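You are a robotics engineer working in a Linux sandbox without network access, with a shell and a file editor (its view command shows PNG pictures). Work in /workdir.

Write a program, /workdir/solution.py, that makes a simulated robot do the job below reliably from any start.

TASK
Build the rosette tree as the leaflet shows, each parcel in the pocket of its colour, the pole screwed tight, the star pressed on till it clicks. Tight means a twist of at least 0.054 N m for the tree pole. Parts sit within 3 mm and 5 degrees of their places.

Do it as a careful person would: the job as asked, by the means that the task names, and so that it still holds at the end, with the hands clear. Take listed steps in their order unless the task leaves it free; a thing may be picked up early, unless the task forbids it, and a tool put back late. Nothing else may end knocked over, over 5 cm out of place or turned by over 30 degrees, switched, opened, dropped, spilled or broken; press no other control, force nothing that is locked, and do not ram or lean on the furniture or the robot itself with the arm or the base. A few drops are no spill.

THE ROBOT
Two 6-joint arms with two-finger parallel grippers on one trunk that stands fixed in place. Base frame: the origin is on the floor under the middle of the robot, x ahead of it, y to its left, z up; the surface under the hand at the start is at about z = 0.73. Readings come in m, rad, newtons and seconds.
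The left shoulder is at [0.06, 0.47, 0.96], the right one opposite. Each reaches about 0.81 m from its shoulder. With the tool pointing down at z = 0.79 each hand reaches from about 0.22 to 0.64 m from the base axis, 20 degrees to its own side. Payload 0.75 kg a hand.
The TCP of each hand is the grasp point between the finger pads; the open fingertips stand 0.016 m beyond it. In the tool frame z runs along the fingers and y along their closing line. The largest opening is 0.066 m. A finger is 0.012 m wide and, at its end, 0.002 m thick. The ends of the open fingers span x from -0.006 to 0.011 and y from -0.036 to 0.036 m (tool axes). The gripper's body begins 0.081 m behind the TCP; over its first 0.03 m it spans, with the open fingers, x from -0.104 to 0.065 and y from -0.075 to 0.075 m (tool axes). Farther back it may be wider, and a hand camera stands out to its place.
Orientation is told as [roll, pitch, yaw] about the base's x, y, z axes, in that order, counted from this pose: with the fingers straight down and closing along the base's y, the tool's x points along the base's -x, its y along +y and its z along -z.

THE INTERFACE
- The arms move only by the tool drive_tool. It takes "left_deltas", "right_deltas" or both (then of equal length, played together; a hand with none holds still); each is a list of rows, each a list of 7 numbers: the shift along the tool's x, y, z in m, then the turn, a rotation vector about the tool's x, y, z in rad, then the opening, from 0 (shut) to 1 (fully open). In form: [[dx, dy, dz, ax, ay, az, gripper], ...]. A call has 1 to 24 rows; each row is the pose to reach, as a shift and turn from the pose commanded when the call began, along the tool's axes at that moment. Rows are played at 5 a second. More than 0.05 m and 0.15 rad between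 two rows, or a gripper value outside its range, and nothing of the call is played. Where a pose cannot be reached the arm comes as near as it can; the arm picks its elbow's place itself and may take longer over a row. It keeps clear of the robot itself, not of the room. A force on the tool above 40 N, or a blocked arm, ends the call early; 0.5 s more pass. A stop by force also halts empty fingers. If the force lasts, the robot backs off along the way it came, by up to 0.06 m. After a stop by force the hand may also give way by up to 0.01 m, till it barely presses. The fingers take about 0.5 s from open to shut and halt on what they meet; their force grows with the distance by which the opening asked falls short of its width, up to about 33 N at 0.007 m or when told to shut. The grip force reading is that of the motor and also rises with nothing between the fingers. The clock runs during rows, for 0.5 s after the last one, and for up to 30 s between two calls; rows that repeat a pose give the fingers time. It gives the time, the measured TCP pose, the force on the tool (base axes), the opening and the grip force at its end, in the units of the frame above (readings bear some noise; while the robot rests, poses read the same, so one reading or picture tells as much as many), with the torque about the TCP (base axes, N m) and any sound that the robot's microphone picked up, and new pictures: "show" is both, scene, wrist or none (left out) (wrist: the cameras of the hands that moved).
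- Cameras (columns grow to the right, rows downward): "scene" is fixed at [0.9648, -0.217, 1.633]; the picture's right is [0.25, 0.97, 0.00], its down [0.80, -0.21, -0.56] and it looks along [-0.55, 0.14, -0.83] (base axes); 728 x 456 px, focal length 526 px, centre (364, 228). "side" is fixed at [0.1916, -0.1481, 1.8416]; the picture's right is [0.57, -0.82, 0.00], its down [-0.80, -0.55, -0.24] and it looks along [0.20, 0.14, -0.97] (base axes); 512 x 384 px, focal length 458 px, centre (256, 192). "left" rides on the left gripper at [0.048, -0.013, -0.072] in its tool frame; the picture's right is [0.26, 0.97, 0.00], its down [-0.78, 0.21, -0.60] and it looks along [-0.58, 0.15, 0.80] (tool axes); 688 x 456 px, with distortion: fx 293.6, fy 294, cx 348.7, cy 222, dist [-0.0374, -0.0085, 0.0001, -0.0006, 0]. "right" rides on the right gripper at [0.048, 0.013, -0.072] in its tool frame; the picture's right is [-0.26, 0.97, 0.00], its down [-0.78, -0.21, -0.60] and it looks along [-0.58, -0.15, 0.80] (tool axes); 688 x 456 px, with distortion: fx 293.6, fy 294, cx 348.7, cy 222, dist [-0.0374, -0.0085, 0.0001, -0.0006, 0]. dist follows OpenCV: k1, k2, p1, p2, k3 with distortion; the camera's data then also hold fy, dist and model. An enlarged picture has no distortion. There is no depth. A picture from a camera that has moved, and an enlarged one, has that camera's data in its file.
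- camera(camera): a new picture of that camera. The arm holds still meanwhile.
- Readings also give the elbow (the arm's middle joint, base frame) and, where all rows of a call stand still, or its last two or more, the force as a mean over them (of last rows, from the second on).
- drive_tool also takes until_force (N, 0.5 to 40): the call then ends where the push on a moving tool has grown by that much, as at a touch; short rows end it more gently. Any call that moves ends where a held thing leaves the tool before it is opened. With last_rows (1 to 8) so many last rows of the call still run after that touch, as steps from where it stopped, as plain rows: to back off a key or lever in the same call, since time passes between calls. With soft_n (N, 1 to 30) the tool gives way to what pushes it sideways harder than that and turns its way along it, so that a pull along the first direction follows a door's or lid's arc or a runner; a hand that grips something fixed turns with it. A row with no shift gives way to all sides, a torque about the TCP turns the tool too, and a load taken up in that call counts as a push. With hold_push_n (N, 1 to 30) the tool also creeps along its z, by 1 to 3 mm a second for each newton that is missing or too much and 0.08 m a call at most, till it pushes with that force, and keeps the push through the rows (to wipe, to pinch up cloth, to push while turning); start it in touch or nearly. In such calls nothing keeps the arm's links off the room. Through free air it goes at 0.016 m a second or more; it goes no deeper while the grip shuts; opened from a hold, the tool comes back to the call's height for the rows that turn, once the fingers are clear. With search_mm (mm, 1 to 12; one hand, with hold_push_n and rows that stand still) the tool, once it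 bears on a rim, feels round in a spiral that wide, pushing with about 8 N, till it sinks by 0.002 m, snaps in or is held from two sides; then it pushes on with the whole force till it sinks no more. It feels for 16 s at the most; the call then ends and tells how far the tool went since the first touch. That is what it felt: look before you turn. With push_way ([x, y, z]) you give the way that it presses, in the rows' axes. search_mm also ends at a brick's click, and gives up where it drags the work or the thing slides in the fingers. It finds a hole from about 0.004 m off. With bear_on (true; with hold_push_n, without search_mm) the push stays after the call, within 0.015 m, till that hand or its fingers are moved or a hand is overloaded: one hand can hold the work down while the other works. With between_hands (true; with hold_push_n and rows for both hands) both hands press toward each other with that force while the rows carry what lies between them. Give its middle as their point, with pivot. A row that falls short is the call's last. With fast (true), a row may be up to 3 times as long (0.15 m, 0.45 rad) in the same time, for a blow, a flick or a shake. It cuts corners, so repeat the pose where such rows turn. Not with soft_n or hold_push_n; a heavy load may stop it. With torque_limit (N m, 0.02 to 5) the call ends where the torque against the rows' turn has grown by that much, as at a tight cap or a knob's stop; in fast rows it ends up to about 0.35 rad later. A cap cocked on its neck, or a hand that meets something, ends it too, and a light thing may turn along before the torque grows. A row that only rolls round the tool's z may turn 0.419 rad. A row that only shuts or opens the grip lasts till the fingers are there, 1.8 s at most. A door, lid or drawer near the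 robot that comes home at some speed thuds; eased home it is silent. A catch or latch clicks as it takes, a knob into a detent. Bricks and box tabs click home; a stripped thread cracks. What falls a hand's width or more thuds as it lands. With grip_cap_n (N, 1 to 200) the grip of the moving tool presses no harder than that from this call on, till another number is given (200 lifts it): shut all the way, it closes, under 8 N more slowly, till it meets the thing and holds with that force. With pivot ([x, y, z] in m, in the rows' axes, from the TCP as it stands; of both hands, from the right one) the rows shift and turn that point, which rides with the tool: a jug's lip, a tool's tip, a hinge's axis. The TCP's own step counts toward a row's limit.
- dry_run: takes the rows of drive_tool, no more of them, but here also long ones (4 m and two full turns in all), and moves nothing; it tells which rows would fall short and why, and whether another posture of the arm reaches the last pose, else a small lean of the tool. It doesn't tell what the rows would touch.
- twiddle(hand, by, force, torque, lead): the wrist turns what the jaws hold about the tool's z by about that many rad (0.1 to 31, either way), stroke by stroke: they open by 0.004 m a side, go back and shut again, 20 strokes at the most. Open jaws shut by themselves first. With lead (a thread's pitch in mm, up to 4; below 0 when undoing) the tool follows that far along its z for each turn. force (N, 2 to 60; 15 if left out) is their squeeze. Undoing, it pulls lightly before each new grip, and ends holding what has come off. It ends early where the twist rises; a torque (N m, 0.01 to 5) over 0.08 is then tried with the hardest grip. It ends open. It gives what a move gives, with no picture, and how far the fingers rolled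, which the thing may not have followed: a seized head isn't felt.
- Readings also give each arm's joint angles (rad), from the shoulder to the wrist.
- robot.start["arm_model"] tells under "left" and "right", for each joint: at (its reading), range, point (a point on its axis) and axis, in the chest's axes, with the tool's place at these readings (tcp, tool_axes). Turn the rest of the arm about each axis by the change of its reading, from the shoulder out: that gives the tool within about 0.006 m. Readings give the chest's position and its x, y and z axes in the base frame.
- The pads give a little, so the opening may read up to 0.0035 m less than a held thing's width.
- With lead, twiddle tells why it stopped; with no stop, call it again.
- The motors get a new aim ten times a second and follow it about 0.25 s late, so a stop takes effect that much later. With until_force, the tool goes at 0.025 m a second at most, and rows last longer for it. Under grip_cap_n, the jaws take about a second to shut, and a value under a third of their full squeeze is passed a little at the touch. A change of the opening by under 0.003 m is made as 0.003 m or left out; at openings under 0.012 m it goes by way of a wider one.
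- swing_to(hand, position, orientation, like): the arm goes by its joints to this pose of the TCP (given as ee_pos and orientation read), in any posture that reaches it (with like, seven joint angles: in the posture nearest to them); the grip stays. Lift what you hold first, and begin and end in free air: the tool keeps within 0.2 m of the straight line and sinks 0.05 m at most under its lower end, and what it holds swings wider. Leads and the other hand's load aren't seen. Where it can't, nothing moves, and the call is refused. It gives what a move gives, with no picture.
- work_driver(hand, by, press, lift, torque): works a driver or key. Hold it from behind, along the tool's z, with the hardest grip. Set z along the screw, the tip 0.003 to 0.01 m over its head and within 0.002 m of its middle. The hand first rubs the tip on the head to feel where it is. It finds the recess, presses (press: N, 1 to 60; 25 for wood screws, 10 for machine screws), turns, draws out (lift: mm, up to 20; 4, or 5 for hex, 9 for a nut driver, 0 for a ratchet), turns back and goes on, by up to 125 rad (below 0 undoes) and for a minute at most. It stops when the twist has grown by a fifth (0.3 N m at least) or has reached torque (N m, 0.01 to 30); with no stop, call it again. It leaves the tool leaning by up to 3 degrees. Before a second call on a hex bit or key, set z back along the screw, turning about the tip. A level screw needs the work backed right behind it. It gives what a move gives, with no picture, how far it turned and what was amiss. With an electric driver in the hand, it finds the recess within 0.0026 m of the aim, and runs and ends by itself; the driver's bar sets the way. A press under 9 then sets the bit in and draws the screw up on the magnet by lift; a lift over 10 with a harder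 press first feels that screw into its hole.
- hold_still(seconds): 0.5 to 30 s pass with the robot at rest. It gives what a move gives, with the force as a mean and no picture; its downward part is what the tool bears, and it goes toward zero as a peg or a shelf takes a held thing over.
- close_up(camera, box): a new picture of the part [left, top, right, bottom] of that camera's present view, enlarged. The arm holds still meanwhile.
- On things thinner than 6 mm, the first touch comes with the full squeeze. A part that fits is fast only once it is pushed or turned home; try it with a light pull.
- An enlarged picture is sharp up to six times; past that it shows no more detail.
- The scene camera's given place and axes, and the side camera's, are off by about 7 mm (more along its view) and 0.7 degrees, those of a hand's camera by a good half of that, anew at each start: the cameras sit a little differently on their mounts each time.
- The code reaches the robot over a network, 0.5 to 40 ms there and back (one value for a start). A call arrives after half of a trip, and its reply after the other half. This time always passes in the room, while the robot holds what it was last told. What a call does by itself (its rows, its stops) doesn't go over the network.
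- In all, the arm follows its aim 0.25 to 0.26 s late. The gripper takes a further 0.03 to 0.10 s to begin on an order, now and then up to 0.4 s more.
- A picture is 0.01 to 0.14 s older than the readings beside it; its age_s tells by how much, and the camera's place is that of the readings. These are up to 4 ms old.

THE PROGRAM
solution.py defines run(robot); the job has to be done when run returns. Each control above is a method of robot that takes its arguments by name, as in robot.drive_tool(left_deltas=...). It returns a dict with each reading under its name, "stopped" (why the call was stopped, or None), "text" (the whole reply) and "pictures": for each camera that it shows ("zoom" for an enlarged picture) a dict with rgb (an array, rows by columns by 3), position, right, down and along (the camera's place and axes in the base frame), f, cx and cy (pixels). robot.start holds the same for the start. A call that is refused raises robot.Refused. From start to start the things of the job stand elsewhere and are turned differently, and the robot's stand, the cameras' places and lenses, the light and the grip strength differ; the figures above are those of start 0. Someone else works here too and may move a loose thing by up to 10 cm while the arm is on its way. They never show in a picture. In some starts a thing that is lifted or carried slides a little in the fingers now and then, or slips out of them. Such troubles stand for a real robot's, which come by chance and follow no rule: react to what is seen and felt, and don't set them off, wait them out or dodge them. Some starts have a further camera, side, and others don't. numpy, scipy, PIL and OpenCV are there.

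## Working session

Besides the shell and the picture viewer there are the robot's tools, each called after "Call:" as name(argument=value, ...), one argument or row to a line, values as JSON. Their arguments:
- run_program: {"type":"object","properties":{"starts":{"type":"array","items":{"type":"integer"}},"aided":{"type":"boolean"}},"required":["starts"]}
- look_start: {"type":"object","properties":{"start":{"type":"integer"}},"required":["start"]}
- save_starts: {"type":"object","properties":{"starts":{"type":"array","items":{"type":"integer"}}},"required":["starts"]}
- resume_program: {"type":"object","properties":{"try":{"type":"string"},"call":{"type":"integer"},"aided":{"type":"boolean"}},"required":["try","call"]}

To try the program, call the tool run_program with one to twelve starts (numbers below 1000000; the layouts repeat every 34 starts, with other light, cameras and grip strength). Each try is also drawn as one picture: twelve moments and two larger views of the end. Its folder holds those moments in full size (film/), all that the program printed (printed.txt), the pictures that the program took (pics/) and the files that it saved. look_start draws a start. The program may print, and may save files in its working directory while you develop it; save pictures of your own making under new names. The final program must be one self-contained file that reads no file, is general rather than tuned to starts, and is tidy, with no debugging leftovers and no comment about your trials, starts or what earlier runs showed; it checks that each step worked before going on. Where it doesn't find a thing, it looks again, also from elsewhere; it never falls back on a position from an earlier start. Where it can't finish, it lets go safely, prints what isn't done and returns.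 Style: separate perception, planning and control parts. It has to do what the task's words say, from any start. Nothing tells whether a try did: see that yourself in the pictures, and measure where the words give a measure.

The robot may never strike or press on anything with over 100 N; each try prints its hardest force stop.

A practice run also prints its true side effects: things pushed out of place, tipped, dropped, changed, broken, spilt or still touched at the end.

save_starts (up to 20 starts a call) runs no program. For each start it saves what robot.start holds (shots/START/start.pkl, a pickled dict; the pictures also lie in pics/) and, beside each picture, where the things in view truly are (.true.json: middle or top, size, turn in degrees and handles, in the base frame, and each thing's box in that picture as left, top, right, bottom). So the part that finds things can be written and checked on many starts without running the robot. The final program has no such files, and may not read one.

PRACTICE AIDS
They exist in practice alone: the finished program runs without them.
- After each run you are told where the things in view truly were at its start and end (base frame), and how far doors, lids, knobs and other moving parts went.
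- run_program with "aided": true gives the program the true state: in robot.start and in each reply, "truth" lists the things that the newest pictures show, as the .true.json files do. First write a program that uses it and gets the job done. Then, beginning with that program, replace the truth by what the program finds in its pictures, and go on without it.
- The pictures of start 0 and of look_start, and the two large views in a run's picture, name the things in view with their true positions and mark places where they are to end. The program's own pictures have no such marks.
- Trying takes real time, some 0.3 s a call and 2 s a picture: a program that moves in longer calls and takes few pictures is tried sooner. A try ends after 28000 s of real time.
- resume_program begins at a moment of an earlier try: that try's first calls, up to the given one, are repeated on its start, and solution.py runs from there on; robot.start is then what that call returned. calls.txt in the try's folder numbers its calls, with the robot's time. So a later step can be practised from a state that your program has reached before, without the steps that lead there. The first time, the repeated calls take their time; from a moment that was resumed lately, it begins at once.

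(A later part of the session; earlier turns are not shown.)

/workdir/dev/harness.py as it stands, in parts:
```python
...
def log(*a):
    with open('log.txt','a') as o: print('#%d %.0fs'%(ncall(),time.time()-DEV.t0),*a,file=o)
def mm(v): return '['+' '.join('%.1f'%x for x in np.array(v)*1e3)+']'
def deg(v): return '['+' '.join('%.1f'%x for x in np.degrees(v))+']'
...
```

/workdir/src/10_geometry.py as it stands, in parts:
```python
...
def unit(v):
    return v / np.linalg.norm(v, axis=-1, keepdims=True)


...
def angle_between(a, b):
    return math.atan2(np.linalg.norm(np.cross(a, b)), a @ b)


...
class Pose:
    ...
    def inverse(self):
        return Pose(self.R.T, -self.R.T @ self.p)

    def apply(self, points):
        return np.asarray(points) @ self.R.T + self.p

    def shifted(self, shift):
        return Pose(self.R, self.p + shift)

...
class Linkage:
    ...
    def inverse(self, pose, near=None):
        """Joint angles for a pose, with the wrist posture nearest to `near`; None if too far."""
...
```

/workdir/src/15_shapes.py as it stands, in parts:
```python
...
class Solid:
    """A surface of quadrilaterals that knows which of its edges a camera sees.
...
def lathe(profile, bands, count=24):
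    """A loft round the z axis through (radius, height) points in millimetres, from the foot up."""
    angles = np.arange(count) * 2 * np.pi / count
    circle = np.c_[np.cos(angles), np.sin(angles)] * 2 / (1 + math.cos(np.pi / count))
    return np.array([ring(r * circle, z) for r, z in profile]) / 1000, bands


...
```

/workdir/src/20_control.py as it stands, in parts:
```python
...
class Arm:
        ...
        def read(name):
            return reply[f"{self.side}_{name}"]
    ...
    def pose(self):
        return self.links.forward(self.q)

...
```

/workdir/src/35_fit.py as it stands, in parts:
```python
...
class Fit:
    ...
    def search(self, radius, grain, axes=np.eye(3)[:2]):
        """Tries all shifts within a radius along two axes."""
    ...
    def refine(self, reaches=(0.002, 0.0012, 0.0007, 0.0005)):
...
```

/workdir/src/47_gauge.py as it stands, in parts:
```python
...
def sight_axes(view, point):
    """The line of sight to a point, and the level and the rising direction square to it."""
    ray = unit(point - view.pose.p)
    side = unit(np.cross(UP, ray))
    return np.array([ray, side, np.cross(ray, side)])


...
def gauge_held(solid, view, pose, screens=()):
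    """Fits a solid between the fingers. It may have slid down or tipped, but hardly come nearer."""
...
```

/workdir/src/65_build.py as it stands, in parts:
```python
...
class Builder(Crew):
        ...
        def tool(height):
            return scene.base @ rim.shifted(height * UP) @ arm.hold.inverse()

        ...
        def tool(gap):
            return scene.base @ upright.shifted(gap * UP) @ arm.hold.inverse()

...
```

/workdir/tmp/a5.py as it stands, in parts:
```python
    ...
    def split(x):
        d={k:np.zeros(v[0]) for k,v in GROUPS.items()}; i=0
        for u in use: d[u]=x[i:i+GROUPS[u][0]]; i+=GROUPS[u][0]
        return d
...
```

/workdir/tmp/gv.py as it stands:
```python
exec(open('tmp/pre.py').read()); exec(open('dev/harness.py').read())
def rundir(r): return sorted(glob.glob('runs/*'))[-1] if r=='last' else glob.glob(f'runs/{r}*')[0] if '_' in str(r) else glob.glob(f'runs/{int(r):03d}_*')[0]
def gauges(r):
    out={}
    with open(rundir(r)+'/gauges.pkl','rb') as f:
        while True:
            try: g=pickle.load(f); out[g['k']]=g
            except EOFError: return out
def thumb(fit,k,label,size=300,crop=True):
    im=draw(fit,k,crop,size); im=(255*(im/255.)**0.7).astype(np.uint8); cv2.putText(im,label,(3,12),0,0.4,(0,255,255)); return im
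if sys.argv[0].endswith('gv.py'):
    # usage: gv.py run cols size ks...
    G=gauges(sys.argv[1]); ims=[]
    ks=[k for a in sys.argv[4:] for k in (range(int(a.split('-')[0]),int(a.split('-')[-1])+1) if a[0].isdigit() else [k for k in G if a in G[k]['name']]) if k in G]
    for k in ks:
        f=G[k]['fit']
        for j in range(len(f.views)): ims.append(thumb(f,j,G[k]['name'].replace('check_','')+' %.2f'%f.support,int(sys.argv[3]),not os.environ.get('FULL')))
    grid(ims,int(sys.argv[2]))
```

View /workdir/tmp/a.png

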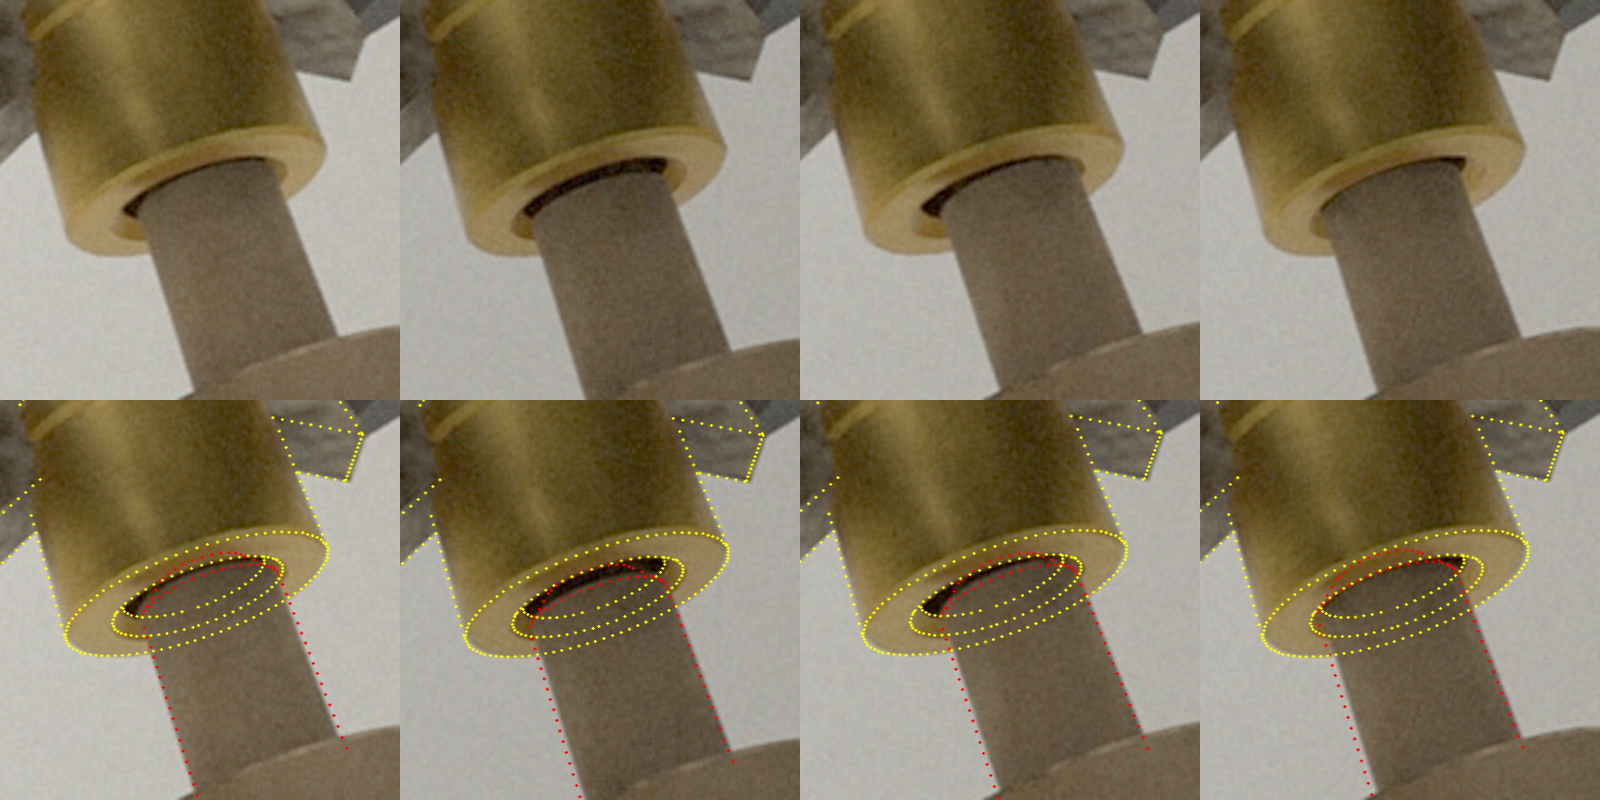

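```bash
cd /workdir && cat > tmp/r3.py <<'P'
exec(open('tmp/gv.py').read())
G=gauges(38)
for k in (195,198,201,204):
    f=G[k]['fit']; v=f.views[0]; pole=G[k-2]['fit'].pose
    f2=Fit(POLE_TOP,[v],pole,[0.004,0.004,0.004,0.003,0.003,0.003],0.0003,[(STAR,f.pose)]).refine((0.001,0.0007,0.0005,0.0005))
    print(k,'pole in same view',mm(f2.pose.p-pole.p),'%.2f'%f2.support,'scale %.1f px/mm'%(v.K[0,0]/np.linalg.norm(pole.p-v.pose.p)/1e3))
for k in G:
    if 'pole_top' in G[k]['name']:
        f=G[k]['fit']; out=[]
        for v,s in zip(f.views,f.screens):
            f2=Fit(POLE_TOP,[v],f.pose,[0.006,0.006,0.006,0.003,0.003,0.003],0.0003,s).refine((0.0007,0.0005,0.0005)); ray=unit(f.pose.p-v.pose.p)
            out.append('%.1f@%.0f'%((f2.pose.p-f.pose.p)@ray*1e3,np.linalg.norm(f.pose.p-v.pose.p)*1e3))
        r=[unit(f.pose.p-v.pose.p) for v in f.views]
        print(k,f.views[0].side,mm(f.pose.p),'%.2f'%f.support,'angle %.0f'%np.degrees(angle_between(*r)),'size-depth',*out)
P
python3 tmp/r3.py
```

```text
195 pole in same view [0.7 0.0 1.1] 0.94 scale 5.5 px/mm
198 pole in same view [0.8 -0.3 0.5] 0.93 scale 5.5 px/mm
201 pole in same view [0.9 -0.4 1.1] 0.86 scale 5.5 px/mm
204 pole in same view [1.2 -0.5 0.9] 0.98 scale 5.5 px/mm
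92 left [525.2 -59.4 988.6] 0.84 angle 39 size-depth 0.3@102 0.2@94
99 left [524.9 -58.9 988.8] 0.74 angle 76 size-depth -0.1@121 -0.3@170
106 right [525.1 -60.6 989.6] 0.80 angle 34 size-depth 0.4@100 -0.0@107
113 right [525.0 -60.9 989.5] 0.83 angle 81 size-depth 0.5@114 0.3@133
120 right [525.1 -60.6 989.5] 0.80 angle 34 size-depth 0.3@101 -0.1@109
127 right [524.7 -60.5 989.6] 0.83 angle 76 size-depth 0.9@110 0.9@127
134 right [525.0 -60.6 989.5] 0.76 angle 32 size-depth 0.3@104 -0.1@112
141 right [524.2 -60.2 989.5] 0.89 angle 72 size-depth 0.1@105 0.3@121
144 right [524.3 -60.4 989.6] 0.86 angle 72 size-depth 0.6@104 0.1@122
151 left [524.8 -59.0 988.8] 0.82 angle 35 size-depth 0.2@105 0.2@99
158 right [525.1 -60.3 989.6] 0.85 angle 65 size-depth 0.0@101 0.1@119
165 left [524.5 -58.9 988.9] 0.79 angle 34 size-depth 0.4@106 0.3@99
172 left [524.8 -58.7 989.0] 0.81 angle 59 size-depth -0.1@114 0.1@107
179 left [525.0 -58.9 988.9] 0.71 angle 33 size-depth 0.2@108 0.5@102
186 right [524.7 -60.1 986.8] 0.41 angle 51 size-depth 0.3@95 0.3@118
193 right [524.5 -60.7 989.8] 0.99 angle 40 size-depth 0.8@90 0.8@101
196 right [524.5 -60.6 989.7] 0.79 angle 40 size-depth 0.6@99 0.6@111
199 right [524.4 -60.5 989.8] 0.80 angle 40 size-depth 0.9@97 0.9@111
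202 right [524.2 -60.4 989.8] 0.84 angle 40 size-depth 1.0@97 1.1@110
```

```bash
cd /workdir && awk '/ g141 /{p=1} / g147 /{p=0} p' runs/038_start0/log.txt | cut -c1-110;  awk '/ g186 /{p=1} / g189 /{p=0} p' runs/038_start0/log.txt | cut -c1-110; FULL=1 python3 tmp/gv.py 38 4 380 141-143 186-189 179-182
```

```text
#953 1188s    g141 check_pole_top POLE_TOP n2 sup 0.89 d [-0.8 0.3 0.0] [-0.0 -0.0 0.0]
#957 1192s    g142 check_held ROSETTE n1 sup 0.66 d [-0.3 0.2 -0.4] [0.1 0.2 -0.0]
#959 1194s       nudge [0.7 1.6 2.9] F [16.9 12.2  2.4]
#960 1195s       nudge [0.4 0.6 0.4] F [9.  6.2 4.5]
#961 1196s       nudge [0.3 -0.3 -0.1] F [-0.9 -1.1  3.4]
#962 1198s       nudge [0.6 0.8 -1.4] F [4.3 0.8 5.4]
#963 1203s       nudge [0.1 -0.8 0.7] F [16.9 11.8  1.3]
#964 1208s       nudge [0.3 -0.1 3.1] F [2.9 0.6 8.5]
#966 1212s    g143 check_held ROSETTE n1 sup 0.59 d [-0.2 0.2 1.1] [-1.5 1.7 0.0]
#976 1226s    g144 check_pole_top POLE_TOP n2 sup 0.86 d [0.1 -0.2 0.0] [-0.0 0.0 -0.0]
#980 1230s    g145 check_held ROSETTE n1 sup 0.63 d [0.3 -0.2 -0.7] [-0.2 -0.2 0.0]
#982 1233s       nudge [1.2 -0.0 -1.7] F [-1.2 -1.3  4.7]
#983 1234s       nudge [0.1 -0.1 -1.4] F [16.4 10.   0.2]
#984 1235s       nudge [0.5 0.3 1.4] F [16.1  9.3  1.6]
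#985 1236s       nudge [-1.0 0.1 -1.1] F [0.1 1.3 4.6]
#986 1237s       nudge [0.2 0.5 0.7] F [-15.   -7.6  -3.2]
#987 1238s       nudge [0.9 -0.9 1.4] F [16.3  9.7  1.1]
#988 1239s       nudge [-0.1 -0.3 0.7] F [2.8 1.2 4.9]
#989 1241s       nudge [-0.5 -0.1 -1.1] F [-4.1 -2.8  2.9]
#990 1247s       nudge [-0.3 0.5 1.4] F [ 0.1 -0.1  5.3]
#991 1253s       nudge [0.2 0.8 3.1] F [3.5 0.7 5.9]
#993 1258s    g146 check_held ROSETTE n1 sup 0.67 d [-0.3 0.3 0.8] [-1.2 0.5 0.0]
#1296 1683s    g186 check_pole_top POLE_TOP n2 sup 0.41 d [-0.3 -1.2 -2.1] [0.0 0.0 0.0]
#1300 1686s    g187 check_held ROSETTE n1 sup 0.56 d [0.5 -0.7 -0.0] [-0.1 0.2 0.0]
#1302 1689s       nudge [1.6 1.4 0.1] F [1.5 1.5 5.5]
#1303 1690s       nudge [1.0 0.2 -0.4] F [ 3.5  1.9 -5.1]
#1304 1691s       nudge [0.6 0.5 0.9] F [14.7  9.9  0.8]
#1305 1695s       nudge [-0.6 -0.5 -1.6] F [16.8 11.7  1.5]
#1306 1699s       nudge [1.5 1.7 4.6] F [ 5.1  5.1 -3.3]
#1307 1702s       nudge [-0.4 -0.4 -2.0] F [11.5  9.5  5.3]
#1308 1706s       nudge [-0.4 -0.6 -1.1] F [ 1.8  1.9 -1. ]
#1309 1710s       nudge [0.4 0.7 0.3] F [-0.5 -1.7  5.2]
#1310 1718s       nudge [0.9 0.6 2.8] F [8.2 7.  3.7]
#1311 1730s       nudge [1.8 1.5 4.7] F [-0.5  1.1  4.1]
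#1313 1733s    g188 check_held ROSETTE n1 sup 0.77 d [-0.0 0.1 0.6] [-3.0 2.0 0.0]
```

View /workdir/tmp/a.png

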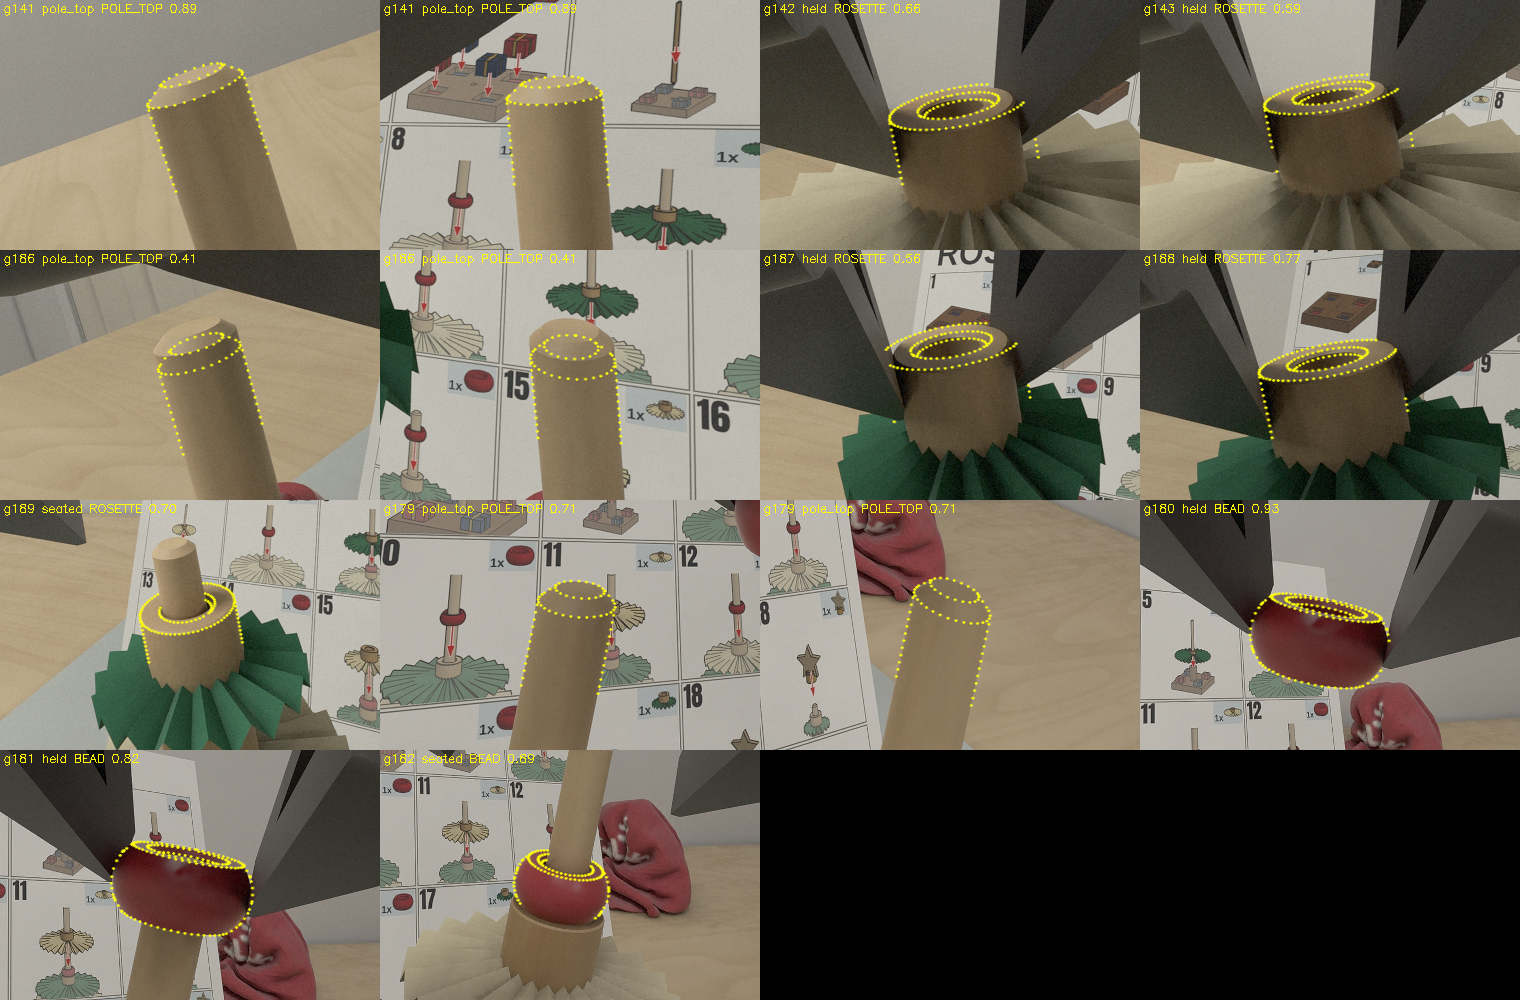

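```bash
cd /workdir && python3 tmp/gv.py 38 3 520 185 187 188 140 142 143; grep " g18[3-8] \| g1[34][089] " runs/038_start0/log.txt; grep -A12 " g184 " runs/038_start0/log.txt | grep "nudge\|grip"
```

```text
#877 1087s    g130 check_seated ROSETTE n1 sup 0.78 d [0.1 0.0 0.1] [-0.0 -0.8 0.1]
#928 1153s    g138 check_lying ROSETTE n1 sup 0.62 d [-2.9 -1.6 3.5] [0.0 -0.0 0.8]
#933 1156s    g139 check_lying ROSETTE n2 sup 0.64 d [-0.2 -0.1 0.3] [0.1 -0.1 -2.9]
#942 1172s    g140 check_held ROSETTE n1 sup 0.64 d [0.3 -2.1 1.5] [-0.0 0.5 0.0]
#1006 1295s    g148 check_lying BEAD n1 sup 0.91 d [0.1 0.7 0.6] [-0.0 0.0 0.4]
#1011 1298s    g149 check_lying BEAD n2 sup 0.90 d [0.1 -1.0 -0.4] [-0.1 0.0 3.6]
#1271 1643s    g183 check_lying ROSETTE n1 sup 0.75 d [-4.2 -2.5 -1.4] [-7.0 -1.2 -12.7]
#1277 1647s    g184 check_lying ROSETTE n2 sup 0.68 d [0.1 0.3 -0.0] [1.0 -0.2 0.3]
#1286 1672s    g185 check_held ROSETTE n1 sup 0.61 d [0.1 -0.1 0.4] [1.6 -0.3 0.2]
#1296 1683s    g186 check_pole_top POLE_TOP n2 sup 0.41 d [-0.3 -1.2 -2.1] [0.0 0.0 0.0]
#1300 1686s    g187 check_held ROSETTE n1 sup 0.56 d [0.5 -0.7 -0.0] [-0.1 0.2 0.0]
#1313 1733s    g188 check_held ROSETTE n1 sup 0.77 d [-0.0 0.1 0.6] [-3.0 2.0 0.0]
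#1278 1648s       nudge [0.5 -0.8 0.1] F [-2.4  2.7  7.2]
#1279 1648s       nudge [0.4 0.3 -0.2] F [-4.3 -0.9  8.8]
#1280 1649s       nudge [0.4 0.1 0.0] F [-2.7  3.1  7.8]
#1283 1668s    grip 0.0178 5.2
#1302 1689s       nudge [1.6 1.4 0.1] F [1.5 1.5 5.5]
#1303 1690s       nudge [1.0 0.2 -0.4] F [ 3.5  1.9 -5.1]
#1304 1691s       nudge [0.6 0.5 0.9] F [14.7  9.9  0.8]
#1305 1695s       nudge [-0.6 -0.5 -1.6] F [16.8 11.7  1.5]
#1306 1699s       nudge [1.5 1.7 4.6] F [ 5.1  5.1 -3.3]
```

View /workdir/tmp/a.png

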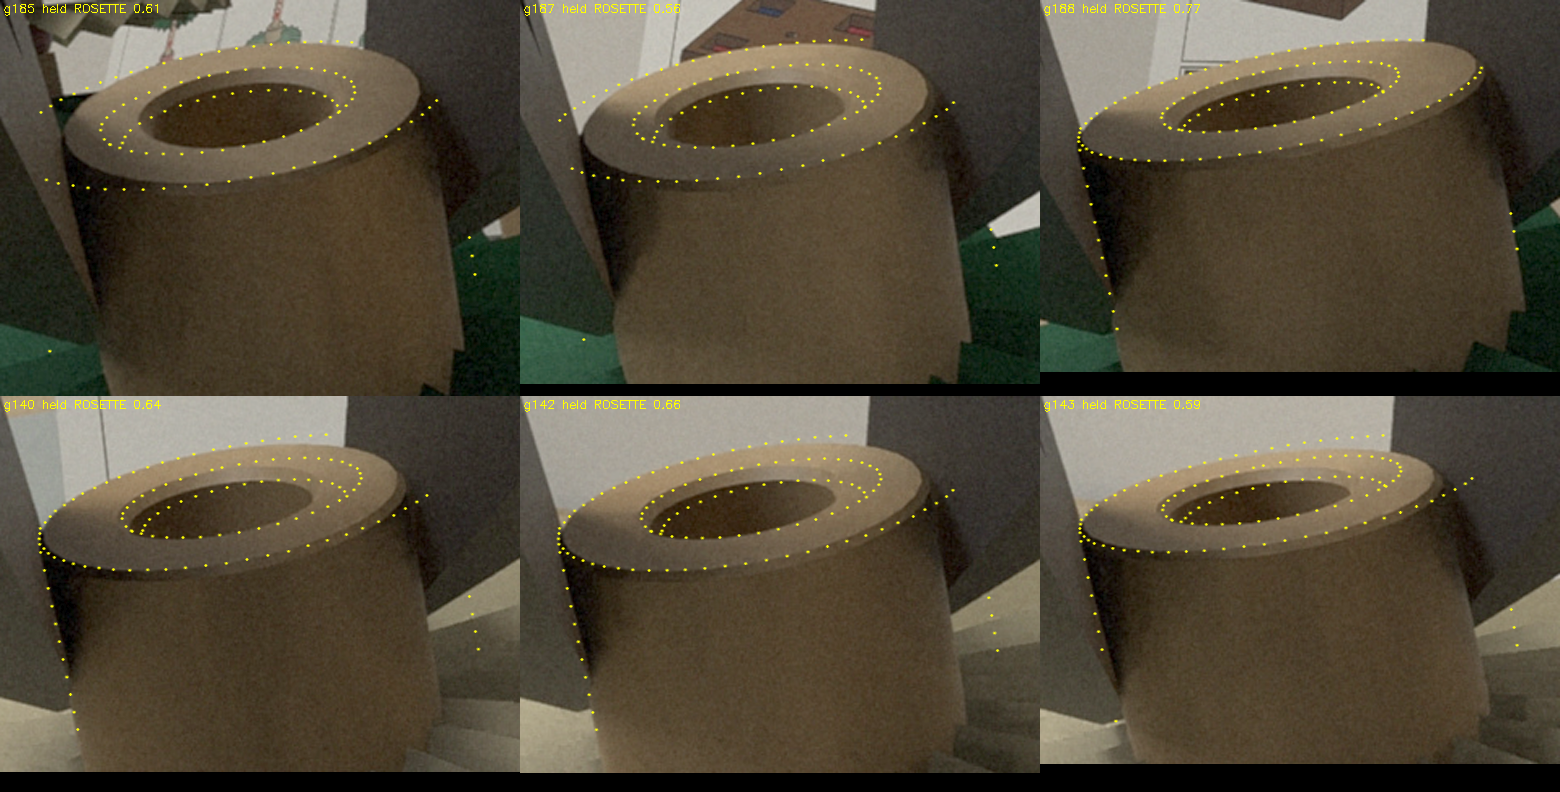

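```bash
cd /workdir && cat > tmp/r4.py <<'P'
exec(open('tmp/gv.py').read())
r=sys.argv[1]; G=gauges(r); ims=[]
L=open(rundir(r)+'/log.txt').read().split('\n')
for k in G:
    if 'check_held' not in G[k]['name'] or not any(n in G[k]['name'] for n in sys.argv[2:]): continue
    f=G[k]['fit']; v=f.views[0]; ray,side,rise=sight_axes(v,f.pose.p); best=None
    for d in (-0.004,0,0.004,0.008,0.012):
        g=Fit(f.solid,[v],f.pose.shifted(d*ray),[0.005]*3+[0.1]*3,0.0005); g.screens=f.screens; g.search(0.003,0.0005,np.array([side,rise])).refine()
        if not best or g.support>best.support: best=g
    t=v.tool.inverse(); depth={'ROSETTE':0.0058,'BEAD':0.0045}.get(G[k]['name'].split()[-1],0)
    print(k,G[k]['name'].split()[-1],'first' if 'lying' in G[k-1]['name'] else '     ',v.side[0],'w %.1f'%(v.width*1e3),'bel',mm(t.apply(f.pose.apply(-depth*UP))),'%.2f'%f.support,'free',mm(t.apply(best.pose.apply(-depth*UP))),'%.2f'%best.support,'tilt',deg(best.pose.R[:2,2]))
P
python3 tmp/r4.py 38 ROSETTE; grep " grip " runs/038_start0/log.txt | tail -15 | awk '{printf "%s/%s ",$4,$5}'; FULL=1 python3 tmp/gv.py 38 3 520 139 140 184 185
```

```text
98 ROSETTE first l w 20.7 bel [7.2 0.3 13.0] 0.75 free [4.7 1.6 18.0] 1.00 tilt [0.4 0.2]
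100 ROSETTE       l w 19.6 bel [6.9 -0.1 12.7] 0.93 free [2.1 2.2 21.3] 0.96 tilt [0.7 -1.0]
101 ROSETTE       l w 19.6 bel [5.7 0.2 11.5] 0.86 free [2.4 2.5 17.7] 0.97 tilt [6.7 -3.1]
112 ROSETTE first r w 20.4 bel [6.1 1.1 12.8] 0.68 free [2.1 -1.1 20.3] 0.84 tilt [-0.2 -0.6]
114 ROSETTE       r w 19.6 bel [5.1 1.4 12.1] 0.60 free [0.7 -1.7 23.7] 0.79 tilt [-0.7 0.5]
115 ROSETTE       r w 19.6 bel [5.1 1.4 11.1] 0.91 free [-0.6 -1.8 21.3] 1.00 tilt [8.1 0.6]
126 ROSETTE first r w 20.4 bel [5.8 -0.2 12.0] 0.57 free [-0.2 -0.6 22.6] 0.70 tilt [3.8 3.4]
128 ROSETTE       r w 19.6 bel [5.8 -0.8 11.8] 0.63 free [8.7 -0.5 6.7] 0.64 tilt [1.9 0.0]
129 ROSETTE       r w 19.6 bel [4.6 -0.9 10.5] 0.78 free [-1.8 -1.4 21.2] 0.88 tilt [3.7 3.8]
140 ROSETTE first r w 18.1 bel [6.3 -1.1 11.9] 0.64 free [0.7 -1.7 21.9] 0.85 tilt [-0.8 -1.6]
142 ROSETTE       r w 18.1 bel [6.5 -0.7 12.2] 0.66 free [1.5 -1.2 21.2] 0.85 tilt [-0.4 -1.4]
143 ROSETTE       r w 18.1 bel [5.8 -0.4 11.3] 0.59 free [0.8 -0.7 20.3] 0.84 tilt [2.2 -0.5]
145 ROSETTE       r w 17.8 bel [6.4 -0.8 11.7] 0.63 free [0.5 -1.3 22.2] 0.83 tilt [-0.1 -1.7]
146 ROSETTE       r w 18.1 bel [5.8 -0.4 11.1] 0.67 free [0.4 -0.9 20.7] 0.85 tilt [0.4 -0.3]
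157 ROSETTE first r w 19.6 bel [5.9 -0.7 11.9] 0.59 free [4.0 -0.9 15.2] 0.65 tilt [2.9 -10.5]
159 ROSETTE       r w 19.6 bel [5.7 -0.4 11.8] 0.61 free [0.1 -0.9 21.6] 0.66 tilt [-0.7 0.0]
160 ROSETTE       r w 19.6 bel [5.4 -0.6 11.5] 0.84 free [-1.0 -1.1 22.4] 0.92 tilt [1.8 1.4]
171 ROSETTE first l w 20.4 bel [4.6 0.2 12.2] 0.95 free [-1.1 2.0 22.4] 0.95 tilt [-0.0 9.0]
173 ROSETTE       l w 20.4 bel [4.7 0.4 12.3] 0.96 free [-1.3 2.2 22.5] 0.98 tilt [0.4 0.5]
174 ROSETTE       l w 19.2 bel [4.7 -0.5 12.4] 0.63 free [7.1 -1.5 8.6] 0.81 tilt [6.1 -1.7]
185 ROSETTE first r w 16.6 bel [5.3 0.9 12.0] 0.61 free [-3.7 -2.6 27.8] 0.84 tilt [-8.6 -16.8]
187 ROSETTE       r w 16.6 bel [5.4 0.1 11.9] 0.56 free [-3.7 -2.6 28.0] 0.83 tilt [-2.0 -2.9]
188 ROSETTE       r w 20.0 bel [5.3 0.1 11.3] 0.77 free [5.0 -0.0 11.7] 0.79 tilt [1.8 2.6]
0.0252/12.5 0.0215/0.7 0.0215/6.9 0.0204/0.9 0.0207/8.7 0.0204/1.4 0.0211/9.7 0.0181/1.2 0.02/7.4 0.0196/0.8 0.02/6.5 0.0204/0.5 0.0211/9.6 0.0178/5.2 0.0274/11.2 
```

View /workdir/tmp/a.png

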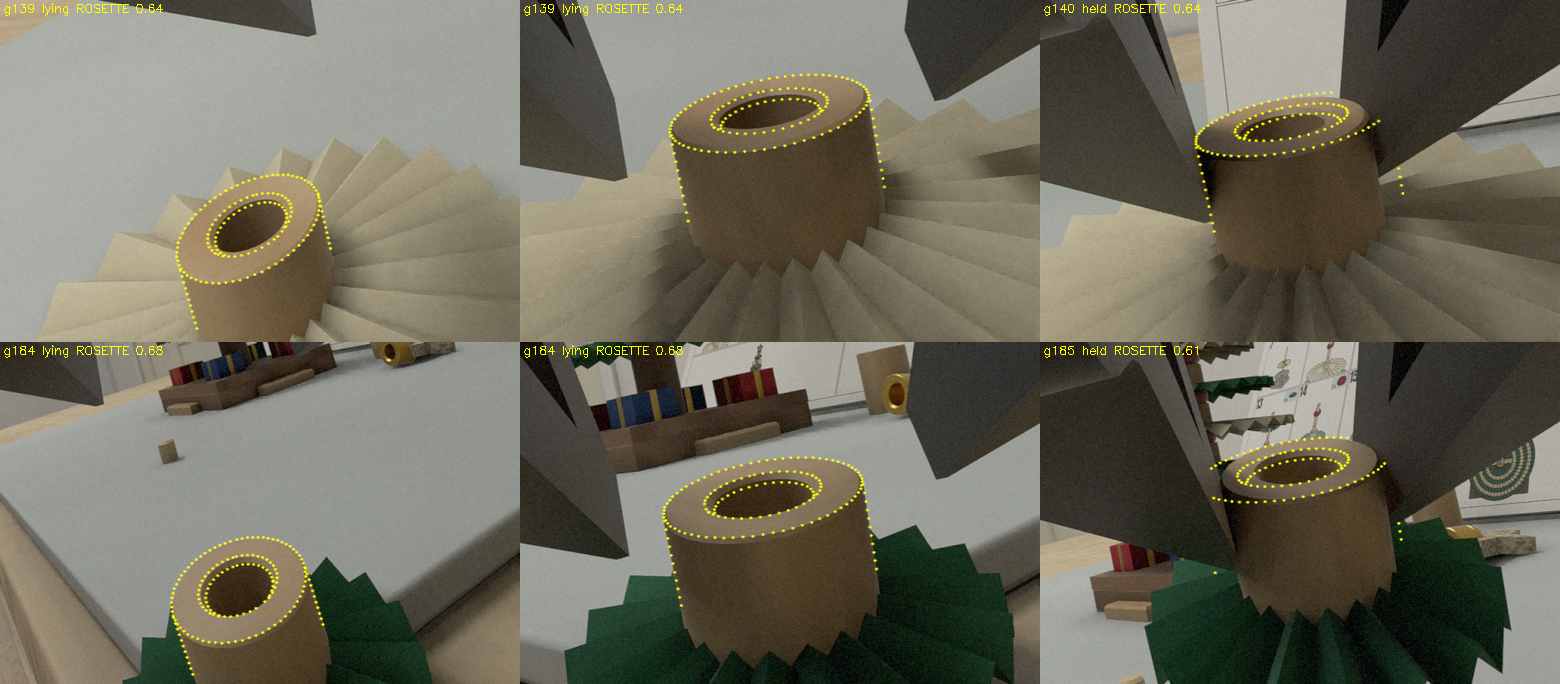

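```bash
cd /workdir && cat > tmp/r4.py <<'P'
exec(open('tmp/gv.py').read())
r=sys.argv[1]; G=gauges(r); ims=[]
def hub(sy,sx=1):
    rings,bands=lathe([(0,-15),(30,-20),(30,-11.1),(11,-11),(11,0)]+BORE+[(5.55,-14)],[None,None,None,'wood','wood','bore','bore'])
    rings[3:,:,1]*=sy; rings[3:,:,0]*=sx; return Solid((rings,bands))
for k in G:
    if 'check_held ROS' not in G[k]['name']: continue
    f=G[k]['fit']; v=f.views[0]; res=[]
    for sy in np.arange(0.78,1.01,0.02):
        g=gauge_held(hub(sy),v,G[k]['pose'],*G[k]['a']); res.append((g.support,sy,g))
    s,sy,g=max(res,key=lambda x:x[0]); t=v.tool.inverse()
    print(k,v.side[0],'w %.1f'%(v.width*1e3),'best %.1f'%(22*sy),'%.2f'%s,mm(t.apply(g.pose.apply(-0.0058*UP))),'was',mm(t.apply(f.pose.apply(-0.0058*UP))),' '.join('%d'%(10*x[0]) for x in res))
P
python3 tmp/r4.py 38
```

```text
98 l w 20.7 best 19.8 0.86 [7.6 0.4 13.0] was [7.2 0.3 13.0] 8 8 7 7 7 7 8 8 8 7 7 7
100 l w 19.6 best 19.8 0.93 [6.9 1.0 12.6] was [6.9 -0.1 12.7] 8 7 8 8 8 8 9 8 9 9 8 9
101 l w 19.6 best 19.8 0.98 [5.8 1.2 11.4] was [5.7 0.2 11.5] 6 6 6 7 7 7 9 7 8 9 8 8
112 r w 20.4 best 19.8 0.84 [6.2 0.3 12.7] was [6.1 1.1 12.8] 6 6 7 7 7 8 8 8 7 8 7 6
114 r w 19.6 best 19.4 0.81 [6.6 0.2 13.0] was [5.1 1.4 12.1] 6 6 6 7 7 8 7 7 7 6 6 6
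115 r w 19.6 best 21.1 0.96 [5.3 -0.8 10.9] was [5.1 1.4 11.1] 8 8 9 8 9 9 9 9 8 9 8 8
126 r w 20.4 best 18.5 0.71 [5.6 1.6 12.1] was [5.8 -0.2 12.0] 6 6 5 7 6 6 5 5 5 6 5 5
128 r w 19.6 best 19.8 0.68 [5.7 0.3 11.9] was [5.8 -0.8 11.8] 5 6 5 5 5 5 6 5 6 5 6 6
129 r w 19.6 best 18.9 0.82 [4.4 0.6 10.6] was [4.6 -0.9 10.5] 8 7 7 8 8 7 7 7 8 7 7 7
140 r w 18.1 best 19.4 0.83 [6.2 0.1 12.0] was [6.3 -1.1 11.9] 5 6 7 6 7 8 7 7 7 6 5 6
142 r w 18.1 best 19.8 0.80 [6.4 0.3 12.3] was [6.5 -0.7 12.2] 5 6 6 6 7 7 8 7 7 7 6 6
143 r w 18.1 best 18.5 0.77 [5.8 1.1 11.5] was [5.8 -0.4 11.3] 6 7 7 7 7 7 7 7 6 6 6 6
145 r w 17.8 best 19.4 0.82 [6.3 0.5 11.9] was [6.4 -0.8 11.7] 6 6 7 7 7 8 7 7 6 7 6 6
146 r w 18.1 best 19.4 0.81 [5.7 0.8 11.3] was [5.8 -0.4 11.1] 6 6 7 7 7 8 7 7 7 7 6 6
157 r w 19.6 best 19.8 0.66 [5.3 0.2 11.9] was [5.9 -0.7 11.9] 5 5 5 6 6 6 6 6 6 6 5 5
159 r w 19.6 best 18.9 0.68 [5.5 1.1 12.0] was [5.7 -0.4 11.8] 5 6 6 6 6 6 5 5 6 6 6 6
160 r w 19.6 best 21.1 0.93 [6.0 -0.1 11.4] was [5.4 -0.6 11.5] 6 8 8 6 8 8 8 8 8 9 9 8
171 l w 20.4 best 20.2 0.97 [4.7 0.9 12.1] was [4.6 0.2 12.2] 8 6 6 8 6 7 7 9 7 8 9 9
173 l w 20.4 best 20.7 0.97 [4.8 1.1 12.2] was [4.7 0.4 12.3] 7 7 8 8 7 8 7 9 9 9 9 9
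174 l w 19.2 best 18.5 0.73 [4.6 0.3 11.9] was [4.7 -0.5 12.4] 5 6 7 7 6 6 6 6 6 6 6 6
185 r w 16.6 best 18.0 0.86 [5.3 0.2 11.9] was [5.3 0.9 12.0] 6 7 8 8 7 6 6 6 5 5 5 6
187 r w 16.6 best 18.0 0.79 [5.4 0.2 12.0] was [5.4 0.1 11.9] 5 7 7 7 7 7 7 5 5 5 5 5
188 r w 20.0 best 22.0 0.77 [5.3 0.1 11.3] was [5.3 0.1 11.3] 5 5 5 5 5 5 6 6 6 7 7 7
```

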